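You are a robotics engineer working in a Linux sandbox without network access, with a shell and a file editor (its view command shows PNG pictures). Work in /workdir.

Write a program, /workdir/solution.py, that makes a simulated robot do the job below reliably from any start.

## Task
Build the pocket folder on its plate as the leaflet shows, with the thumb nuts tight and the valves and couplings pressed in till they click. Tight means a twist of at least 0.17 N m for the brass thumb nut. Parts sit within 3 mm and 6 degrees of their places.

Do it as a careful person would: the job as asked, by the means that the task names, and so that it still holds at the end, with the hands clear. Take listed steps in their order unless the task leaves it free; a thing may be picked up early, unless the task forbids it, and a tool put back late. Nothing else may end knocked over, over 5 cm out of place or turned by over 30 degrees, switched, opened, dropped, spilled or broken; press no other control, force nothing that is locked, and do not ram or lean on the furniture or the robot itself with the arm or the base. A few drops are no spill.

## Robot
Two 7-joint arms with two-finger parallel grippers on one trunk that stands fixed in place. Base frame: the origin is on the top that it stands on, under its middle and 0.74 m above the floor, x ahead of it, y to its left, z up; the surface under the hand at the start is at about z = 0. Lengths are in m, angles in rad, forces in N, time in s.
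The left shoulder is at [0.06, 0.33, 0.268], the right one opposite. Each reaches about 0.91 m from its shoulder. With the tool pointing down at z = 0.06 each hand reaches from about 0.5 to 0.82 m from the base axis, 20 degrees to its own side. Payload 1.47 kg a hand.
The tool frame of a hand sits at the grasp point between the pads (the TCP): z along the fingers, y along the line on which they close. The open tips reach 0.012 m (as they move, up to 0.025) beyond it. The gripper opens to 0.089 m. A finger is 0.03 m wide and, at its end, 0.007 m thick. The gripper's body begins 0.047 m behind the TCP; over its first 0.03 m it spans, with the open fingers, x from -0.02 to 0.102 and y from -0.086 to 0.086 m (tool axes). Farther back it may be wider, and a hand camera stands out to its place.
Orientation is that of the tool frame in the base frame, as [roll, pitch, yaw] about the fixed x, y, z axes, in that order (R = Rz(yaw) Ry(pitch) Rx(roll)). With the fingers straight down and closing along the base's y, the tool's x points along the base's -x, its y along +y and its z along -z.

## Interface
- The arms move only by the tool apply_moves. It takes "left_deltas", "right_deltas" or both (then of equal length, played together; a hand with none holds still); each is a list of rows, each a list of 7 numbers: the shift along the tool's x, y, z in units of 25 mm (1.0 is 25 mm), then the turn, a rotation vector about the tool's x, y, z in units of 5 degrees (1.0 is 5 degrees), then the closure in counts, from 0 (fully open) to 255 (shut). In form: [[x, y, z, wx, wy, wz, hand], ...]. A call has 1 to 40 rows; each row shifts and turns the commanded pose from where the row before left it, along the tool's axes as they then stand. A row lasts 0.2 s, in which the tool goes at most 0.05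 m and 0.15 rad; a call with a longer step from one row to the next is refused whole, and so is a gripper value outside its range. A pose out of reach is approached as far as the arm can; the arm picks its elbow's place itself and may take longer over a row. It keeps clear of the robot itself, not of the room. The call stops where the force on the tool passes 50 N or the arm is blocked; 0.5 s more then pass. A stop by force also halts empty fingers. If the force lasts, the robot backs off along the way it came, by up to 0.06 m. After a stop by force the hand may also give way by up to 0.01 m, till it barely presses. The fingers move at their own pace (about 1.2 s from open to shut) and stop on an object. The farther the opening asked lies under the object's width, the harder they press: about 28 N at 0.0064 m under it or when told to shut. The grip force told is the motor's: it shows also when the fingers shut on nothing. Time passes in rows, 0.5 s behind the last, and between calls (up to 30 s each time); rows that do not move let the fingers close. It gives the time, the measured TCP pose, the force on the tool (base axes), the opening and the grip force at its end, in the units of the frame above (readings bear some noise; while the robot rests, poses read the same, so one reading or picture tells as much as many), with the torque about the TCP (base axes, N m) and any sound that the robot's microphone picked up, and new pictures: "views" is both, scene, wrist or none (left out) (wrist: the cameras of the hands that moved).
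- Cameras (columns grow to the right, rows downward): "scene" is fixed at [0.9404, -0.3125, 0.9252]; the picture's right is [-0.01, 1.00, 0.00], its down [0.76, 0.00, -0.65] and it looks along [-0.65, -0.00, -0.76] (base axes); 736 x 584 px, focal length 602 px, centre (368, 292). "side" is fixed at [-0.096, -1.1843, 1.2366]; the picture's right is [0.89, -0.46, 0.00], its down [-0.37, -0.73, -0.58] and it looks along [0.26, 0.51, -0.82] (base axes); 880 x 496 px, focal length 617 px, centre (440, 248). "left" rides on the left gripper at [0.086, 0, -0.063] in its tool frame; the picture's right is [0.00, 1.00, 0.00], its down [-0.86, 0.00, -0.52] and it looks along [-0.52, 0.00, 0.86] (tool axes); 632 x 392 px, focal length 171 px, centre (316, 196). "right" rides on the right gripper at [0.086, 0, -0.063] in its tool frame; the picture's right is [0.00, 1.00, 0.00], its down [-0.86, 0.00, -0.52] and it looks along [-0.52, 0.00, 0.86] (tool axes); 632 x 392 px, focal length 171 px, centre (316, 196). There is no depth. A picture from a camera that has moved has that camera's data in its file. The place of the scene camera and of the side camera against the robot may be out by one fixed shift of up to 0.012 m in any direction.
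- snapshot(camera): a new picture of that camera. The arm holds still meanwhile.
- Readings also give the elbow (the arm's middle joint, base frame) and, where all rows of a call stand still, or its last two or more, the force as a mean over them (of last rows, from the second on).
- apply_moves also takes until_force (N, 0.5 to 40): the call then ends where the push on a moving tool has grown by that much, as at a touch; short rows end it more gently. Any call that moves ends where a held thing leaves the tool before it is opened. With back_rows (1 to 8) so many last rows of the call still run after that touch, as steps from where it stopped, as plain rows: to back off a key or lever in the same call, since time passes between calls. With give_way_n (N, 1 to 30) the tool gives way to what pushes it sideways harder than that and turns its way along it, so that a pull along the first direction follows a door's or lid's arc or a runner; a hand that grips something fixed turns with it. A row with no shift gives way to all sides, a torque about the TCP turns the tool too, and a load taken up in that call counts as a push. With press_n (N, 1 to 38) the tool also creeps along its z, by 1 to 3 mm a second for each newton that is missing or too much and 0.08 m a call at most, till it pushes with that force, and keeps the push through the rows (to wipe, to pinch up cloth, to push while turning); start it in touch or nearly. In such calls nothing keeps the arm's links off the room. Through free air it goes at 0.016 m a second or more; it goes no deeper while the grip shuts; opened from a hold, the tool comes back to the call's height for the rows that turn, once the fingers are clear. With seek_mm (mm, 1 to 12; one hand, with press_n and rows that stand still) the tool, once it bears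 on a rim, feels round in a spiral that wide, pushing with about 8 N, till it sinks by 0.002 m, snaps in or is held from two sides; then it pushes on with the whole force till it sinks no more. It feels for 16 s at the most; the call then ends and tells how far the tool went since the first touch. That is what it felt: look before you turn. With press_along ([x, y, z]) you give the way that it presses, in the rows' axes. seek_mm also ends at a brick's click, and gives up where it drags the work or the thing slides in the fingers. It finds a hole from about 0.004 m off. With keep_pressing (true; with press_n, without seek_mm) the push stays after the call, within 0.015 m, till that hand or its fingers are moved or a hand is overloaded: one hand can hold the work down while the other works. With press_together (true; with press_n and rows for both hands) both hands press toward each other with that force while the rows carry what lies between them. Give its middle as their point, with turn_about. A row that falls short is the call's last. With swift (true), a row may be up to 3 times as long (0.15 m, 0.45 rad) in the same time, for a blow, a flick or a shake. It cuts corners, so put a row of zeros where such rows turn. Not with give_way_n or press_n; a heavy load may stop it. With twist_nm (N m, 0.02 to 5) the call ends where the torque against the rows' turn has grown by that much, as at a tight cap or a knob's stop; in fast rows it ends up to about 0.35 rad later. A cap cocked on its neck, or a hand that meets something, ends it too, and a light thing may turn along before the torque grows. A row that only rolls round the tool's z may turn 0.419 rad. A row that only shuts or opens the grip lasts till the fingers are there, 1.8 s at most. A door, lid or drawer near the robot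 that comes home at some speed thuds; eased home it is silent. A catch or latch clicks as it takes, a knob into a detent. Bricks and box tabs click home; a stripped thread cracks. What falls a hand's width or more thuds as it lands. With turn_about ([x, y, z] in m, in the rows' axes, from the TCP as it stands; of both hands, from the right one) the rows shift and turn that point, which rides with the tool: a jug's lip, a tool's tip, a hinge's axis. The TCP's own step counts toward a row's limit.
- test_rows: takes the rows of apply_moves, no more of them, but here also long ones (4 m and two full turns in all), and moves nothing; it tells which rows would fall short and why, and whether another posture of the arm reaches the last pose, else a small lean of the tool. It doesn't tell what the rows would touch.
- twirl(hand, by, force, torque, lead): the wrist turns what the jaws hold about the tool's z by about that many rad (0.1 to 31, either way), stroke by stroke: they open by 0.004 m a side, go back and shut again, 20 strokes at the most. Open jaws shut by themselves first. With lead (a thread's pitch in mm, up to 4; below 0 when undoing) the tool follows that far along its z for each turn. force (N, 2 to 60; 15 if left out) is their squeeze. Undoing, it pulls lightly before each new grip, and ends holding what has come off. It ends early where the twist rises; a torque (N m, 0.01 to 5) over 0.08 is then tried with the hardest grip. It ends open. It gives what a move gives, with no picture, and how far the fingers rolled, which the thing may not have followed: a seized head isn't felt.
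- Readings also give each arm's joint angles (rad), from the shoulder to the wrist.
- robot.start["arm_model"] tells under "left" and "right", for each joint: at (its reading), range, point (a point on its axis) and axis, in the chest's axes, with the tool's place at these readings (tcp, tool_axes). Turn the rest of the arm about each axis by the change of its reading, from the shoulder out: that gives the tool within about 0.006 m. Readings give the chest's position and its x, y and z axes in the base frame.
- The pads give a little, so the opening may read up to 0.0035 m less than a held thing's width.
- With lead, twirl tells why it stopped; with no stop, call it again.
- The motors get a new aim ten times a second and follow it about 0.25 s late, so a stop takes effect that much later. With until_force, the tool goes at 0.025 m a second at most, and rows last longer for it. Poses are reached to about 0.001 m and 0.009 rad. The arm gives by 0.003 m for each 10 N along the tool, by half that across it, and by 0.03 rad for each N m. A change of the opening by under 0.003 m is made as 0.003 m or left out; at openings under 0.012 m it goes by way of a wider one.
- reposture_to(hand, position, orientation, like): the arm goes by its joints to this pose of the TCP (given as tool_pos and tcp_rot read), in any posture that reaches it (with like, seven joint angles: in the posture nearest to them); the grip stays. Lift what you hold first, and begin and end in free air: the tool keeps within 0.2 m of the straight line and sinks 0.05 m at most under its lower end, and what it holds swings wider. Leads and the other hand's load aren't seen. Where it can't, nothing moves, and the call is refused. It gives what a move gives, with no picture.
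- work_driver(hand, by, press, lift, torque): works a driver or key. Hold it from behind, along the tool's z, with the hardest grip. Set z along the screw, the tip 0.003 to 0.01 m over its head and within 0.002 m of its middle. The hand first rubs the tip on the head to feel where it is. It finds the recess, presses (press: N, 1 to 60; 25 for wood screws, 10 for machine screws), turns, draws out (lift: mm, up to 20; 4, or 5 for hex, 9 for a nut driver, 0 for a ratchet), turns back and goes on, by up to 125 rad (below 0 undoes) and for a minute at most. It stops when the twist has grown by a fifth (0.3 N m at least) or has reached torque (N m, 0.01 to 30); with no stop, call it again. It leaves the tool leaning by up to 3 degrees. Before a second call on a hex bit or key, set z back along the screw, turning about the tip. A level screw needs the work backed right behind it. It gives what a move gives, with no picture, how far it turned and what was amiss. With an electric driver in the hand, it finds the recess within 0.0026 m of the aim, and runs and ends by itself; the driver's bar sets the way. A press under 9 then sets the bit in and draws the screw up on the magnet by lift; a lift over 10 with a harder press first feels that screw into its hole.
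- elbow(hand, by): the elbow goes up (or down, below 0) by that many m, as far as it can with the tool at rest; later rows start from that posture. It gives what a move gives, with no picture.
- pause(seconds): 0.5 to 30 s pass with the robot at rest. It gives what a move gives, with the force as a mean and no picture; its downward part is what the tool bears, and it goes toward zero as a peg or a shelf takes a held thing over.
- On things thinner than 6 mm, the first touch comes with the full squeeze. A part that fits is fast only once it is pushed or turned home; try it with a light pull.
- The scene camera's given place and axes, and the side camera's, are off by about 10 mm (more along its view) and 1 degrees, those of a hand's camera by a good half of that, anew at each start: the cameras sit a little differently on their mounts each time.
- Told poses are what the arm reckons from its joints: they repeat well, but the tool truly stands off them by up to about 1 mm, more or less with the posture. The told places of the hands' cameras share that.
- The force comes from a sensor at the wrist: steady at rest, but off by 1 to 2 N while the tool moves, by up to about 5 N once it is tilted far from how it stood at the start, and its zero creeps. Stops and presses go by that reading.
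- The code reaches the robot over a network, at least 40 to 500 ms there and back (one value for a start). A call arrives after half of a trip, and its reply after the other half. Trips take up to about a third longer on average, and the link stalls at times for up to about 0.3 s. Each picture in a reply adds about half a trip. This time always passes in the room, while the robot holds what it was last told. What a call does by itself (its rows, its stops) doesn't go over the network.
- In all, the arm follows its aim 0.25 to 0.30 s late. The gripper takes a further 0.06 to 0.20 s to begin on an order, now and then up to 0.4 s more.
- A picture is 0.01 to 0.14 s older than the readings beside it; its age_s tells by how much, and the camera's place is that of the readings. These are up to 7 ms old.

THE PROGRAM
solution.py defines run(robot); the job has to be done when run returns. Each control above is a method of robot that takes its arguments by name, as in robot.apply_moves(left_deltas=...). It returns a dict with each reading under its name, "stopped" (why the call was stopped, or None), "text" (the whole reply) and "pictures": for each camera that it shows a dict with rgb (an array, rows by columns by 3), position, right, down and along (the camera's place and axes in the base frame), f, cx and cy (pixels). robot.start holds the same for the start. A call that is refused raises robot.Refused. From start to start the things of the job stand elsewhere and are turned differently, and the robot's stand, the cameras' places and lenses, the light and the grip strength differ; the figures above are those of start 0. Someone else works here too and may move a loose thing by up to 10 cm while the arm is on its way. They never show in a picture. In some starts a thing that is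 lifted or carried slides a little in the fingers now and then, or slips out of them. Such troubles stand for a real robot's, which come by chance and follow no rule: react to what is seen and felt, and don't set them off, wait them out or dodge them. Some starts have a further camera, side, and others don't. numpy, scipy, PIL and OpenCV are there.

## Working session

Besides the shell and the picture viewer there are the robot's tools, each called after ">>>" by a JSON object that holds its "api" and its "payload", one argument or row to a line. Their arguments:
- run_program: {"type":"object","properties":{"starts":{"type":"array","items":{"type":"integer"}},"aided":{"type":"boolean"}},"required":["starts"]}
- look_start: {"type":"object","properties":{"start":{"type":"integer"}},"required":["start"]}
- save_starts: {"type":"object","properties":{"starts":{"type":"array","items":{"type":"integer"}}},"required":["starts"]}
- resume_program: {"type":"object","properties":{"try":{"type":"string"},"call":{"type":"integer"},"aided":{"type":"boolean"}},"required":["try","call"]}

Start 0 reads:
clock: 0.0
left_tool_pos: [0.3885, -0.0499, 0.3227]
left_tcp_rot: [3.14, 0.0, -3.14]
left_contact_force: [0.0, 0.0, 0.0]
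left_torque: [0.0, 0.0, 0.0]
left_grip_width: 0.0888
left_gripper_force: 0.0
left_joint angles: [0.785, 0.08, 0.077, 1.674, -0.007, 1.388, -2.278]
left_elbow: [0.1109, 0.2739, 0.5558]
right_tool_pos: [0.0681, -0.7302, 0.2601]
right_tcp_rot: [-3.142, 0.0, -3.142]
right_contact_force: [0.0, 0.0, 0.0]
right_torque: [0.0, 0.0, 0.0]
right_grip_width: 0.0888
right_gripper_force: 0.1
right_joint angles: [-1.489, -0.251, -0.058, 2.21, -0.016, 1.183, 1.604]
right_elbow: [0.055, -0.308, 0.5651]
chest position: [-0.0001, 0.0001, 0.2681]
chest axes: [[1.0, 0.0004, 0.0], [-0.0004, 1.0, 0.0], [0.0, 0.0, 1.0]]
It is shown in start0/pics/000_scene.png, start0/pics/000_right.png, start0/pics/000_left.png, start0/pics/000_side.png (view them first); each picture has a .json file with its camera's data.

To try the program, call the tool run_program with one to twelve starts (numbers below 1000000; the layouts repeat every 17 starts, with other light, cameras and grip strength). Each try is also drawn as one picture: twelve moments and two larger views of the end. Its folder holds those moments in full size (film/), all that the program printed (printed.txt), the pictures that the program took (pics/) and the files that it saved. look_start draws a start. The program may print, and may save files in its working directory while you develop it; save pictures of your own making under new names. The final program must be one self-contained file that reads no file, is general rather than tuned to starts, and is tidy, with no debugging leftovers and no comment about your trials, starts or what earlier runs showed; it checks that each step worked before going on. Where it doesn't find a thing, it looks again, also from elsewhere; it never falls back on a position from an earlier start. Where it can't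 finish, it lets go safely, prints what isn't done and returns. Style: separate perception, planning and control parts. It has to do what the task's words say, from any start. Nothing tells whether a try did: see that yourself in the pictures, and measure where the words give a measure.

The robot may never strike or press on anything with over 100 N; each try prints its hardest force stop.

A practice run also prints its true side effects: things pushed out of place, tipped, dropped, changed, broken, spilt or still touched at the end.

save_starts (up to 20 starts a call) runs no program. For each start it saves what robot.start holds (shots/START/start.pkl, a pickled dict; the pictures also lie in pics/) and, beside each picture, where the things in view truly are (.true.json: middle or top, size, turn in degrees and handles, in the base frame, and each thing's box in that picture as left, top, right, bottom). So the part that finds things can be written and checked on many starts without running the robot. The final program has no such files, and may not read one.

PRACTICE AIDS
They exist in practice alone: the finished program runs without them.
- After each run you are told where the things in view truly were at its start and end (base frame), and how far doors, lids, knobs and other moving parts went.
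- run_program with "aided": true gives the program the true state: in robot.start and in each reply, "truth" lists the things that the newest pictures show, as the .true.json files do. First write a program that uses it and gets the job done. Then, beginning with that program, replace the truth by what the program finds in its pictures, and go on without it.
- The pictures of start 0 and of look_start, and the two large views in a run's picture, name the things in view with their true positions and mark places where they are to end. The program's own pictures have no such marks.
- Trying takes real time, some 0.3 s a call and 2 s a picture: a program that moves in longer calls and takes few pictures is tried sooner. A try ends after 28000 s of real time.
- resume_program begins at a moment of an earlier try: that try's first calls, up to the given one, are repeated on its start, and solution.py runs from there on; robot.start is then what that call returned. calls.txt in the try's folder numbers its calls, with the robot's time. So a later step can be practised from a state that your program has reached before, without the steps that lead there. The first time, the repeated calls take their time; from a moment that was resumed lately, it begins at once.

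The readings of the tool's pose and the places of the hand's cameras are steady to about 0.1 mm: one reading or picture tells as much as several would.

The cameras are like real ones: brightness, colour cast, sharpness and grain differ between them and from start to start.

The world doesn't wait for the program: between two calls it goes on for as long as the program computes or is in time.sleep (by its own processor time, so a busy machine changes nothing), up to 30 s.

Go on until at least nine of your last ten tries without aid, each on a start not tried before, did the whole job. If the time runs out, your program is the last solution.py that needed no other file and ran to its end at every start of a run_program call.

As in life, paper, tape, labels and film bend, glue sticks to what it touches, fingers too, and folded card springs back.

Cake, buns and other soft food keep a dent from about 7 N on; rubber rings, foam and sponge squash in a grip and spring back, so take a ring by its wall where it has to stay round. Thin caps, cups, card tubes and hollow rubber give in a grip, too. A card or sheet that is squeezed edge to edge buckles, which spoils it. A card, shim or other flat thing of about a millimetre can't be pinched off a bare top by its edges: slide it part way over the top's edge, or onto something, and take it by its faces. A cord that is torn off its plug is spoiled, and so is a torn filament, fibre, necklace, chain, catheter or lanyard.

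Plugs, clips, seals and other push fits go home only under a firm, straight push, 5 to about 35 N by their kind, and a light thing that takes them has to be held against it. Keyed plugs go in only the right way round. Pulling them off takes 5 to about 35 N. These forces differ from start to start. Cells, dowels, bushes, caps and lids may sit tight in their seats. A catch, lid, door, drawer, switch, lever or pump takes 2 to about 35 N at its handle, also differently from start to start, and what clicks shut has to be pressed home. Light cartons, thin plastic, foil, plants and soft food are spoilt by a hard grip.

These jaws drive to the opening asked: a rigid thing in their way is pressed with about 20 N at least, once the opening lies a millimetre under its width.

```bash
cd /workdir; ls -laR . | head -50; cat start0/pics/*.json
```

```text
.:
total 16
drwxr-xr-x  4 agent agent 4096 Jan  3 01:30 .
drwxr-xr-x 22 root  root  4096 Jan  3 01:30 ..
drwxr-xr-x  2 agent agent 4096 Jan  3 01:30 pics
drwxr-xr-x  3 agent agent 4096 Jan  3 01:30 start0

./pics:
total 8
drwxr-xr-x 2 agent agent 4096 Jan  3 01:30 .
drwxr-xr-x 4 agent agent 4096 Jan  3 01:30 ..

./start0:
total 12
drwxr-xr-x 3 agent agent 4096 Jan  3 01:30 .
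drwxr-xr-x 4 agent agent 4096 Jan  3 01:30 ..
drwxr-xr-x 2 agent agent 4096 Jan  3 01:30 pics

./start0/pics:
total 2020
drwxr-xr-x 2 agent agent   4096 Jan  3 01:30 .
drwxr-xr-x 3 agent agent   4096 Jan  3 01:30 ..
-rw-r--r-- 1 agent agent    195 Jan  1  1970 000_left.json
-rw-r--r-- 1 agent agent 364168 Jan  1  1970 000_left.png
-rw-r--r-- 1 agent agent    197 Jan  1  1970 000_right.json
-rw-r--r-- 1 agent agent 337086 Jan  1  1970 000_right.png
-rw-r--r-- 1 agent agent    195 Jan  1  1970 000_scene.json
-rw-r--r-- 1 agent agent 639922 Jan  1  1970 000_scene.png
-rw-r--r-- 1 agent agent    197 Jan  1  1970 000_side.json
-rw-r--r-- 1 agent agent 693754 Jan  1  1970 000_side.png
{"position": [0.3014, -0.0507, 0.3851], "right": [-0.0018, 1.0, 0.0012], "down": [0.8558, 0.0009, 0.5174], "along": [0.5174, 0.002, -0.8558], "f": 171.2, "cx": 316.0, "cy": 196.0, "age_s": 0.026}{"position": [-0.0189, -0.7298, 0.3235], "right": [-0.0006, 1.0, 0.0005], "down": [0.8557, 0.0003, 0.5174], "along": [0.5174, 0.0008, -0.8557], "f": 171.2, "cx": 316.0, "cy": 196.0, "age_s": 0.048}{"position": [0.9404, -0.3125, 0.9252], "right": [-0.006, 1.0, 0.0], "down": [0.7621, 0.0045, -0.6474], "along": [-0.6474, -0.0039, -0.7622], "f": 602.1, "cx": 368.0, "cy": 292.0, "age_s": 0.118}{"position": [-0.096, -1.1843, 1.2366], "right": [0.8895, -0.4569, 0.0], "down": [-0.373, -0.7261, -0.5776], "along": [0.2639, 0.5138, -0.8163], "f": 617.4, "cx": 440.0, "cy": 248.0, "age_s": 0.09}
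```

View /workdir/start0/pics/000_scene.png

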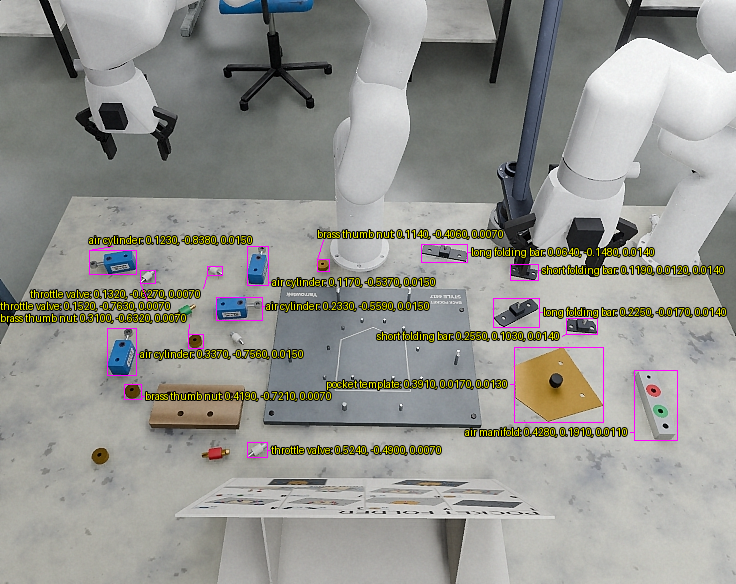

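View /workdir/start0/pics/000_left.png

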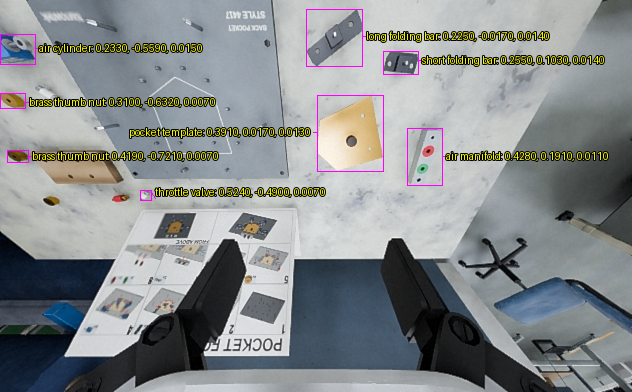

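View /workdir/start0/pics/000_right.png

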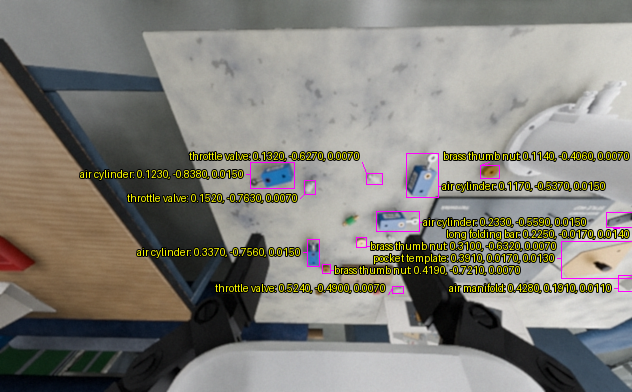

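View /workdir/start0/pics/000_side.png

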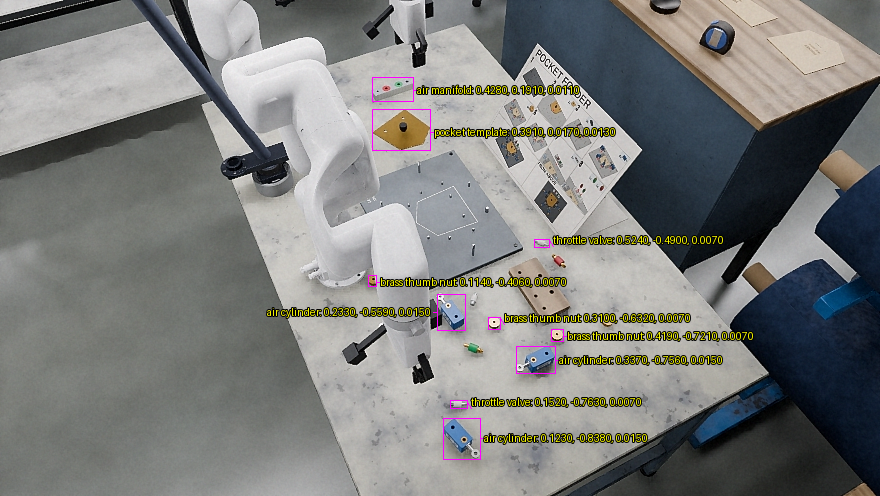

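>>> {"api": "save_starts", "payload": {
  "starts": [0,1,2,3,4,5,6,7,8,9,10,11,12,13,14,15,16]
}}

```text
shots/0: start.pkl, pics/000_scene.true.json, pics/000_right.true.json, pics/000_left.true.json, pics/000_side.true.json
shots/1: start.pkl, pics/000_scene.true.json, pics/000_right.true.json, pics/000_left.true.json, pics/000_side.true.json
shots/2: start.pkl, pics/000_scene.true.json, pics/000_right.true.json, pics/000_left.true.json, pics/000_side.true.json
shots/3: start.pkl, pics/000_scene.true.json, pics/000_right.true.json, pics/000_left.true.json, pics/000_side.true.json
shots/4: start.pkl, pics/000_scene.true.json, pics/000_right.true.json, pics/000_left.true.json, pics/000_side.true.json
shots/5: start.pkl, pics/000_scene.true.json, pics/000_right.true.json, pics/000_left.true.json, pics/000_side.true.json
shots/6: start.pkl, pics/000_scene.true.json, pics/000_right.true.json, pics/000_left.true.json, pics/000_side.true.json
shots/7: start.pkl, pics/000_scene.true.json, pics/000_right.true.json, pics/000_left.true.json, pics/000_side.true.json
shots/8: start.pkl, pics/000_scene.true.json, pics/000_right.true.json, pics/000_left.true.json, pics/000_side.true.json
shots/9: start.pkl, pics/000_scene.true.json, pics/000_right.true.json, pics/000_left.true.json, pics/000_side.true.json
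shots/10: start.pkl, pics/000_scene.true.json, pics/000_right.true.json, pics/000_left.true.json, pics/000_side.true.json
shots/11: start.pkl, pics/000_scene.true.json, pics/000_right.true.json, pics/000_left.true.json, pics/000_side.true.json
shots/12: start.pkl, pics/000_scene.true.json, pics/000_right.true.json, pics/000_left.true.json, pics/000_side.true.json
shots/13: start.pkl, pics/000_scene.true.json, pics/000_right.true.json, pics/000_left.true.json, pics/000_side.true.json
shots/14: start.pkl, pics/000_scene.true.json, pics/000_right.true.json, pics/000_left.true.json, pics/000_side.true.json
shots/15: start.pkl, pics/000_scene.true.json, pics/000_right.true.json, pics/000_left.true.json, pics/000_side.true.json
shots/16: start.pkl, pics/000_scene.true.json, pics/000_right.true.json, pics/000_left.true.json, pics/000_side.true.json
```

```bash
cd /workdir; nproc; free -g; python3 -V; pip list 2>/dev/null
```

```text
2
               total        used        free      shared  buff/cache   available
Mem:               3           0           3           0           0           3
Swap:              0           0           0
Python 3.13.15
```

```bash
cd /workdir; ls shots/0 shots/0/pics; cat shots/0/pics/000_scene.true.json; echo; python3 -c "
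import pickle,numpy,scipy,cv2,PIL
print(numpy.__version__,scipy.__version__,cv2.__version__,PIL.__version__)
s=pickle.load(open('shots/0/start.pkl','rb'))
for k,v in s.items():
    if k=='pictures':
        for c,p in v.items(): print(c,{a:(b if a!='rgb' else b.shape) for a,b in p.items()})
    else: print(k,':',v)
"; python3 -c "import pkgutil; print([m.name for m in pkgutil.iter_modules() if 'site-packages' in str(m.module_finder)])"; which gcc g++ cc
```

```text
shots/0:
pics
start.pkl

shots/0/pics:
000_left.json
000_left.png
000_left.true.json
000_right.json
000_right.png
000_right.true.json
000_scene.json
000_scene.png
000_scene.true.json
000_side.json
000_side.png
000_side.true.json
{"time_s": 0.0, "things": [{"name": "pocket template", "centre": [0.391, 0.017, 0.013], "size": [0.132, 0.138, 0.025], "yaw": 21.0, "tilt": 0, "foot_top_z": [0.0, 0.025], "box": [514, 347, 603, 422]}, {"name": "long folding bar", "centre": [0.064, -0.148, 0.014], "size": [0.096, 0.028, 0.027], "yaw": -103.0, "tilt": 0, "foot_top_z": [0.0, 0.027], "box": [421, 244, 467, 262]}, {"name": "air cylinder", "centre": [0.233, -0.559, 0.015], "size": [0.03, 0.087, 0.03], "yaw": -174.0, "tilt": 0, "foot_top_z": [0.0, 0.03], "box": [216, 297, 262, 320]}, {"name": "short folding bar", "centre": [0.255, 0.103, 0.014], "size": [0.056, 0.028, 0.027], "yaw": -95.0, "tilt": 0, "foot_top_z": [0.0, 0.027], "box": [566, 318, 597, 334]}, {"name": "air cylinder", "centre": [0.117, -0.537, 0.015], "size": [0.03, 0.087, 0.03], "yaw": -94.0, "tilt": 0, "foot_top_z": [0.0, 0.03], "box": [247, 246, 268, 285]}, {"name": "short folding bar", "centre": [0.119, 0.012, 0.014], "size": [0.056, 0.028, 0.027], "yaw": 76.0, "tilt": 0, "foot_top_z": [0.0, 0.027], "box": [510, 264, 538, 280]}, {"name": "air cylinder", "centre":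 [0.337, -0.756, 0.015], "size": [0.03, 0.087, 0.03], "yaw": -90.0, "tilt": 0, "foot_top_z": [0.0, 0.03], "box": [107, 328, 136, 375]}, {"name": "long folding bar", "centre": [0.225, -0.017, 0.014], "size": [0.096, 0.028, 0.027], "yaw": 122.0, "tilt": 0, "foot_top_z": [0.0, 0.027], "box": [493, 298, 539, 327]}, {"name": "air cylinder", "centre": [0.123, -0.838, 0.015], "size": [0.03, 0.087, 0.03], "yaw": 15.0, "tilt": 0, "foot_top_z": [0.0, 0.03], "box": [89, 250, 136, 274]}, {"name": "air manifold", "centre": [0.428, 0.191, 0.011], "size": [0.124, 0.03, 0.022], "yaw": 0.0, "tilt": 0, "foot_top_z": [0.0, 0.022], "box": [634, 370, 677, 440]}, {"name": "brass thumb nut", "centre": [0.114, -0.406, 0.007], "size": [0.025, 0.025, 0.014], "yaw": 101.0, "tilt": 0, "foot_top_z": [0.0, 0.014], "box": [317, 259, 329, 271]}, {"name": "throttle valve", "centre": [0.524, -0.49, 0.007], "size": [0.014, 0.014, 0.035], "yaw": 128.0, "tilt": 90, "foot_top_z": [0.0, 0.014], "box": [247, 442, 267, 457]}, {"name": "brass thumb nut", "centre": [0.419, -0.721, 0.007], "size": [0.025, 0.025, 0.014], "yaw": 70.0, "tilt": 0, "foot_top_z": [0.0, 0.014], "box": [124, 384, 141, 399]}, {"name": "throttle valve", "centre": [0.132, -0.627, 0.007], "size": [0.014, 0.014, 0.035], "yaw": -134.0, "tilt": 90, "foot_top_z": [0.0, 0.014], "box": [207, 266, 222, 275]}, {"name": "brass thumb nut", "centre": [0.31, -0.632, 0.007], "size": [0.025, 0.025, 0.014], "yaw": 118.0, "tilt": 0, "foot_top_z": [0.0, 0.014], "box": [188, 334, 203, 348]}, {"name": "throttle valve", "centre": [0.152, -0.763, 0.007], "size": [0.014, 0.014, 0.035], "yaw": -122.0, "tilt": 90, "foot_top_z": [-0.001, 0.015], "box": [140, 270, 155, 283]}]}
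2.3.5 1.16.1 4.12.0 12.3.0
stopped : None
text : clock: 0.0
left_tool_pos: [0.3885, -0.0499, 0.3227]
left_tcp_rot: [3.14, 0.0, -3.14]
left_contact_force: [0.0, 0.0, 0.0]
left_torque: [0.0, 0.0, 0.0]
left_grip_width: 0.0888
left_gripper_force: 0.0
left_joint angles: [0.785, 0.08, 0.077, 1.674, -0.007, 1.388, -2.278]
left_elbow: [0.1109, 0.2739, 0.5558]
right_tool_pos: [0.0681, -0.7302, 0.2601]
right_tcp_rot: [-3.142, 0.0, -3.142]
right_contact_force: [0.0, 0.0, 0.0]
right_torque: [0.0, 0.0, 0.0]
right_grip_width: 0.0888
right_gripper_force: 0.1
right_joint angles: [-1.489, -0.251, -0.058, 2.21, -0.016, 1.183, 1.604]
right_elbow: [0.055, -0.308, 0.5651]
chest position: [-0.0001, 0.0001, 0.2681]
chest axes: [[1.0, 0.0004, 0.0], [-0.0004, 1.0, 0.0], [0.0, 0.0, 1.0]]
clock : 0.0
left_tool_pos : [0.3885, -0.0499, 0.3227]
left_tcp_rot : [3.14, 0.0, -3.14]
left_contact_force : [0.0, 0.0, 0.0]
left_torque : [0.0, 0.0, 0.0]
left_grip_width : 0.0888
left_gripper_force : 0.0
left_joint angles : [0.785, 0.08, 0.077, 1.674, -0.007, 1.388, -2.278]
left_elbow : [0.1109, 0.2739, 0.5558]
right_tool_pos : [0.0681, -0.7302, 0.2601]
right_tcp_rot : [-3.142, 0.0, -3.142]
right_contact_force : [0.0, 0.0, 0.0]
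right_torque : [0.0, 0.0, 0.0]
right_grip_width : 0.0888
right_gripper_force : 0.1
right_joint angles : [-1.489, -0.251, -0.058, 2.21, -0.016, 1.183, 1.604]
right_elbow : [0.055, -0.308, 0.5651]
chest position : [-0.0001, 0.0001, 0.2681]
chest axes : [[1.0, 0.0004, 0.0], [-0.0004, 1.0, 0.0], [0.0, 0.0, 1.0]]
scene {'position': array([ 0.9404, -0.3125,  0.9252]), 'right': array([-0.006,  1.   ,  0.   ]), 'down': array([ 0.7621,  0.0045, -0.6474]), 'along': array([-0.6474, -0.0039, -0.7622]), 'f': 602.1, 'cx': 368.0, 'cy': 292.0, 'age_s': 0.118, 'rgb': (584, 736, 3)}
right {'position': array([-0.0189, -0.7298,  0.3235]), 'right': array([-6.e-04,  1.e+00,  5.e-04]), 'down': array([8.557e-01, 3.000e-04, 5.174e-01]), 'along': array([ 5.174e-01,  8.000e-04, -8.557e-01]), 'f': 171.2, 'cx': 316.0, 'cy': 196.0, 'age_s': 0.048, 'rgb': (392, 632, 3)}
left {'position': array([ 0.3014, -0.0507,  0.3851]), 'right': array([-0.0018,  1.    ,  0.0012]), 'down': array([0.8558, 0.0009, 0.5174]), 'along': array([ 0.5174,  0.002 , -0.8558]), 'f': 171.2, 'cx': 316.0, 'cy': 196.0, 'age_s': 0.026, 'rgb': (392, 632, 3)}
side {'position': array([-0.096 , -1.1843,  1.2366]), 'right': array([ 0.8895, -0.4569,  0.    ]), 'down': array([-0.373 , -0.7261, -0.5776]), 'along': array([ 0.2639,  0.5138, -0.8163]), 'f': 617.4, 'cx': 440.0, 'cy': 248.0, 'age_s': 0.09, 'rgb': (496, 880, 3)}
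arm_model : {'left': {'at': [0.78575, 0.08029, 0.07662, 1.67412, -0.00716, 1.38823, -2.27713], 'range': [[-3.05433, 3.05433], [-2.02458, 2.05949], [-3.05433, 3.05433], [-0.05236, 3.15905], [-3.05433, 3.05433], [-1.65806, 3.10669], [-3.05433, 3.05433]], 'point': [[0.06, 0.33, 0.0], [0.06, 0.33, 0.0], [0.0766, 0.3134, 0.2921], [0.1106, 0.2736, 0.2879], [0.3391, 0.0073, 0.3017], [0.3391, 0.0073, 0.3017], [0.3885, -0.0503, 0.2046]], 'axis': [[0.0, 0.0, -1.0], [0.7073, 0.7069, 0.0], [-0.0566, 0.0567, -0.9968], [0.7592, 0.6509, -0.0061], [-0.6391, 0.7472, 0.1823], [0.76, 0.6499, 0.0009], [-0.0002, -0.0012, 1.0]], 'slides': [False, False, False, False, False, False, False], 'tcp': [0.3885, -0.0501, 0.0548], 'tool_axes': [[-1.0, -0.0012, -0.0002], [-0.0012, 1.0, 0.0012], [0.0002, 0.0012, -1.0]]}, 'right': {'at': [-1.48859, -0.2515, -0.05742, 2.20994, -0.01571, 1.18333, 1.60361], 'range': [[-3.05433, 3.05433], [-2.02458, 2.05949], [-3.05433, 3.05433], [-0.05236, 3.15905], [-3.05433, 3.05433], [-1.65806, 3.10669], [-3.05433, 3.05433]], 'point': [[0.06, -0.33, 0.0], [0.06, -0.33, 0.0], [0.054, -0.2573, 0.2838], [0.0552, -0.3082, 0.2969], [0.0652, -0.6544, 0.239], [0.0652, -0.6544, 0.239], [0.0677, -0.7303, 0.142]], 'axis': [[0.0, 0.0, 1.0], [0.9966, 0.0821, 0.0], [-0.0204, 0.248, 0.9685], [0.9995, 0.0267, 0.0143], [0.0301, -0.9252, -0.3784], [0.9995, 0.0326, -0.0002], [-0.0002, 0.0006, -1.0]], 'slides': [False, False, False, False, False, False, False], 'tcp': [0.0677, -0.7302, -0.0078], 'tool_axes': [[-1.0, 0.0002, 0.0002], [0.0002, 1.0, 0.0006], [-0.0002, 0.0006, -1.0]]}}
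['OpenGL', 'PIL', 'absl', 'etils', 'fsspec', 'glfw', 'importlib_resources', 'mujoco', 'numpy', 'scipy', 'typing_extensions', 'zipp']which: no gcc in (/usr/local/sbin:/usr/local/bin:/usr/sbin:/usr/bin:/sbin:/bin)
which: no g++ in (/usr/local/sbin:/usr/local/bin:/usr/sbin:/usr/bin:/sbin:/bin)
which: no cc in (/usr/local/sbin:/usr/local/bin:/usr/sbin:/usr/bin:/sbin:/bin)
```

```bash
cd /workdir; python3 -c "
from PIL import Image
for k,ss in enumerate([(0,1,2,3),(4,5,6,7),(8,9,10,11),(12,13,14,15)]):
    M=Image.new('RGB',(736*2,584*2))
    for i,s in enumerate(ss):
        im=Image.open(f'shots/{s}/pics/000_scene.png'); print(s,im.size)
        M.paste(im,(736*(i%2),584*(i//2)))
    M.save(f'pics/m{k}.png')
im=Image.open('shots/0/pics/000_side.png').crop((480,30,660,250)).resize((900,1100),Image.BICUBIC); im.save('pics/leaf.png')
"; ls shots/*/pics/*side.png; for s in 1 2; do cat shots/$s/pics/000_scene.true.json; echo; done
```

```text
0 (736, 584)
1 (736, 584)
2 (736, 584)
3 (736, 584)
4 (736, 584)
5 (736, 584)
6 (736, 584)
7 (736, 584)
8 (736, 584)
9 (736, 584)
10 (736, 584)
11 (736, 584)
12 (736, 584)
13 (736, 584)
14 (736, 584)
15 (736, 584)
shots/0/pics/000_side.png
shots/1/pics/000_side.png
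shots/10/pics/000_side.png
shots/11/pics/000_side.png
shots/12/pics/000_side.png
shots/13/pics/000_side.png
shots/14/pics/000_side.png
shots/15/pics/000_side.png
shots/16/pics/000_side.png
shots/2/pics/000_side.png
shots/3/pics/000_side.png
shots/4/pics/000_side.png
shots/5/pics/000_side.png
shots/6/pics/000_side.png
shots/7/pics/000_side.png
shots/8/pics/000_side.png
shots/9/pics/000_side.png
{"time_s": 0.0, "things": [{"name": "pocket template", "centre": [0.371, -0.018, 0.013], "size": [0.132, 0.138, 0.025], "yaw": 40.0, "tilt": 0, "foot_top_z": [0.0, 0.025], "box": [496, 181, 557, 231]}, {"name": "long folding bar", "centre": [0.197, -0.022, 0.014], "size": [0.096, 0.028, 0.027], "yaw": 137.0, "tilt": 0, "foot_top_z": [0.0, 0.027], "box": [456, 152, 475, 184]}, {"name": "air cylinder", "centre": [0.183, -0.839, 0.015], "size": [0.03, 0.087, 0.03], "yaw": 16.0, "tilt": 0, "foot_top_z": [0.0, 0.03], "box": [183, 390, 220, 438]}, {"name": "short folding bar", "centre": [0.165, 0.079, 0.014], "size": [0.056, 0.028, 0.027], "yaw": -20.0, "tilt": 0, "foot_top_z": [0.0, 0.027], "box": [470, 128, 491, 146]}, {"name": "air cylinder", "centre": [0.353, -0.802, 0.015], "size": [0.03, 0.087, 0.03], "yaw": 101.0, "tilt": 0, "foot_top_z": [0.0, 0.03], "box": [252, 442, 299, 477]}, {"name": "short folding bar", "centre": [0.109, -0.221, 0.014], "size": [0.056, 0.028, 0.027], "yaw": -40.0, "tilt": 0, "foot_top_z": [0.0, 0.027], "box": [376, 188, 392, 209]}, {"name": "air cylinder", "centre": [0.143, -0.464, 0.015], "size": [0.03, 0.087, 0.03], "yaw": 81.0, "tilt": 0, "foot_top_z": [0.0, 0.03], "box": [304, 252, 336, 287]}, {"name": "long folding bar", "centre": [0.441, 0.239, 0.014], "size": [0.096, 0.028, 0.027], "yaw": -95.0, "tilt": 0, "foot_top_z": [0.0, 0.027], "box": [598, 143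, 628, 170]}, {"name": "air cylinder", "centre": [0.539, -0.723, 0.015], "size": [0.03, 0.087, 0.03], "yaw": 77.0, "tilt": 0, "foot_top_z": [0.0, 0.03], "box": [365, 473, 403, 523]}, {"name": "air manifold", "centre": [0.319, 0.148, 0.011], "size": [0.124, 0.03, 0.022], "yaw": 39.0, "tilt": 0, "foot_top_z": [0.0, 0.022], "box": [521, 141, 577, 159]}, {"name": "brass thumb nut", "centre": [0.518, -0.478, 0.007], "size": [0.025, 0.025, 0.014], "yaw": 23.0, "tilt": 0, "foot_top_z": [0.0, 0.014], "box": [454, 383, 468, 397]}, {"name": "throttle valve", "centre": [0.145, -0.616, 0.007], "size": [0.014, 0.014, 0.035], "yaw": -56.0, "tilt": 90, "foot_top_z": [0.0, 0.014], "box": [268, 315, 276, 332]}, {"name": "brass thumb nut", "centre": [0.233, -0.53, 0.007], "size": [0.025, 0.025, 0.014], "yaw": -47.0, "tilt": 0, "foot_top_z": [0.0, 0.014], "box": [326, 314, 339, 327]}, {"name": "throttle valve", "centre": [0.328, -0.588, 0.007], "size": [0.014, 0.014, 0.035], "yaw": 69.0, "tilt": 90, "foot_top_z": [-0.001, 0.015], "box": [342, 361, 353, 378]}, {"name": "brass thumb nut", "centre": [0.215, -0.638, 0.007], "size": [0.025, 0.025, 0.014], "yaw": 49.0, "tilt": 0, "foot_top_z": [0.0, 0.014], "box": [282, 345, 295, 359]}, {"name": "throttle valve", "centre": [0.548, -0.609, 0.007], "size": [0.014, 0.014, 0.035], "yaw": -46.0, "tilt": 90, "foot_top_z": [-0.001, 0.015], "box": [421, 449, 440, 458]}]}
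{"time_s": 0.0, "things": [{"name": "pocket template", "centre": [0.642, 0.349, 0.013], "size": [0.132, 0.138, 0.025], "yaw": -8.0, "tilt": 0, "foot_top_z": [0.0, 0.025], "box": [337, 463, 438, 574]}, {"name": "long folding bar", "centre": [0.487, 0.434, 0.014], "size": [0.096, 0.028, 0.027], "yaw": -86.0, "tilt": 0, "foot_top_z": [0.0, 0.027], "box": [423, 414, 484, 442]}, {"name": "air cylinder", "centre": [0.179, 0.319, 0.015], "size": [0.03, 0.087, 0.03], "yaw": 140.0, "tilt": 0, "foot_top_z": [0.0, 0.03], "box": [405, 234, 441, 273]}, {"name": "short folding bar", "centre": [0.585, 0.479, 0.014], "size": [0.056, 0.028, 0.027], "yaw": -152.0, "tilt": 0, "foot_top_z": [0.0, 0.027], "box": [457, 476, 486, 516]}, {"name": "air cylinder", "centre": [0.154, 0.078, 0.015], "size": [0.03, 0.087, 0.03], "yaw": 43.0, "tilt": 0, "foot_top_z": [0.0, 0.03], "box": [285, 202, 330, 232]}, {"name": "short folding bar", "centre": [0.239, 0.469, 0.014], "size": [0.056, 0.028, 0.027], "yaw": 40.0, "tilt": 0, "foot_top_z": [0.0, 0.027], "box": [484, 290, 513, 319]}, {"name": "air cylinder", "centre": [-0.169, 0.029, 0.015], "size": [0.03, 0.087, 0.03], "yaw": -132.0, "tilt": 0, "foot_top_z": [0.0, 0.03], "box": [311, 96, 347, 123]}, {"name": "long folding bar", "centre": [0.316, 0.587, 0.014], "size": [0.096, 0.028, 0.027], "yaw": -119.0, "tilt": 0, "foot_top_z": [0.0, 0.027], "box": [532, 336, 586, 381]}, {"name": "air cylinder", "centre": [0.002, 0.167, 0.015], "size": [0.03, 0.087, 0.03], "yaw": -125.0, "tilt": 0, "foot_top_z": [0.0, 0.03], "box": [350, 160, 387, 192]}, {"name": "air manifold", "centre": [0.524, 0.614, 0.011], "size": [0.124, 0.03, 0.022], "yaw": -38.0, "tilt": 0, "foot_top_z": [0.0, 0.022], "box": [530, 444, 603, 511]}, {"name": "brass thumb nut", "centre": [0.051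, -0.067, 0.007], "size": [0.025, 0.025, 0.014], "yaw": -167.0, "tilt": 0, "foot_top_z": [0.0, 0.014], "box": [249, 164, 262, 176]}, {"name": "throttle valve", "centre": [0.147, -0.002, 0.007], "size": [0.014, 0.014, 0.035], "yaw": -68.0, "tilt": 90, "foot_top_z": [0.0, 0.014], "box": [260, 208, 278, 215]}, {"name": "brass thumb nut", "centre": [0.117, -0.034, 0.007], "size": [0.025, 0.025, 0.014], "yaw": -145.0, "tilt": 0, "foot_top_z": [0.0, 0.014], "box": [253, 190, 266, 203]}, {"name": "throttle valve", "centre": [-0.037, -0.105, 0.007], "size": [0.014, 0.014, 0.035], "yaw": -128.0, "tilt": 90, "foot_top_z": [-0.001, 0.015], "box": [245, 134, 260, 144]}, {"name": "brass thumb nut", "centre": [0.098, 0.251, 0.007], "size": [0.025, 0.025, 0.014], "yaw": -43.0, "tilt": 0, "foot_top_z": [0.0, 0.014], "box": [393, 213, 406, 226]}, {"name": "throttle valve", "centre": [0.207, 0.006, 0.007], "size": [0.014, 0.014, 0.035], "yaw": -25.0, "tilt": 90, "foot_top_z": [0.0, 0.014], "box": [256, 228, 268, 244]}]}
```

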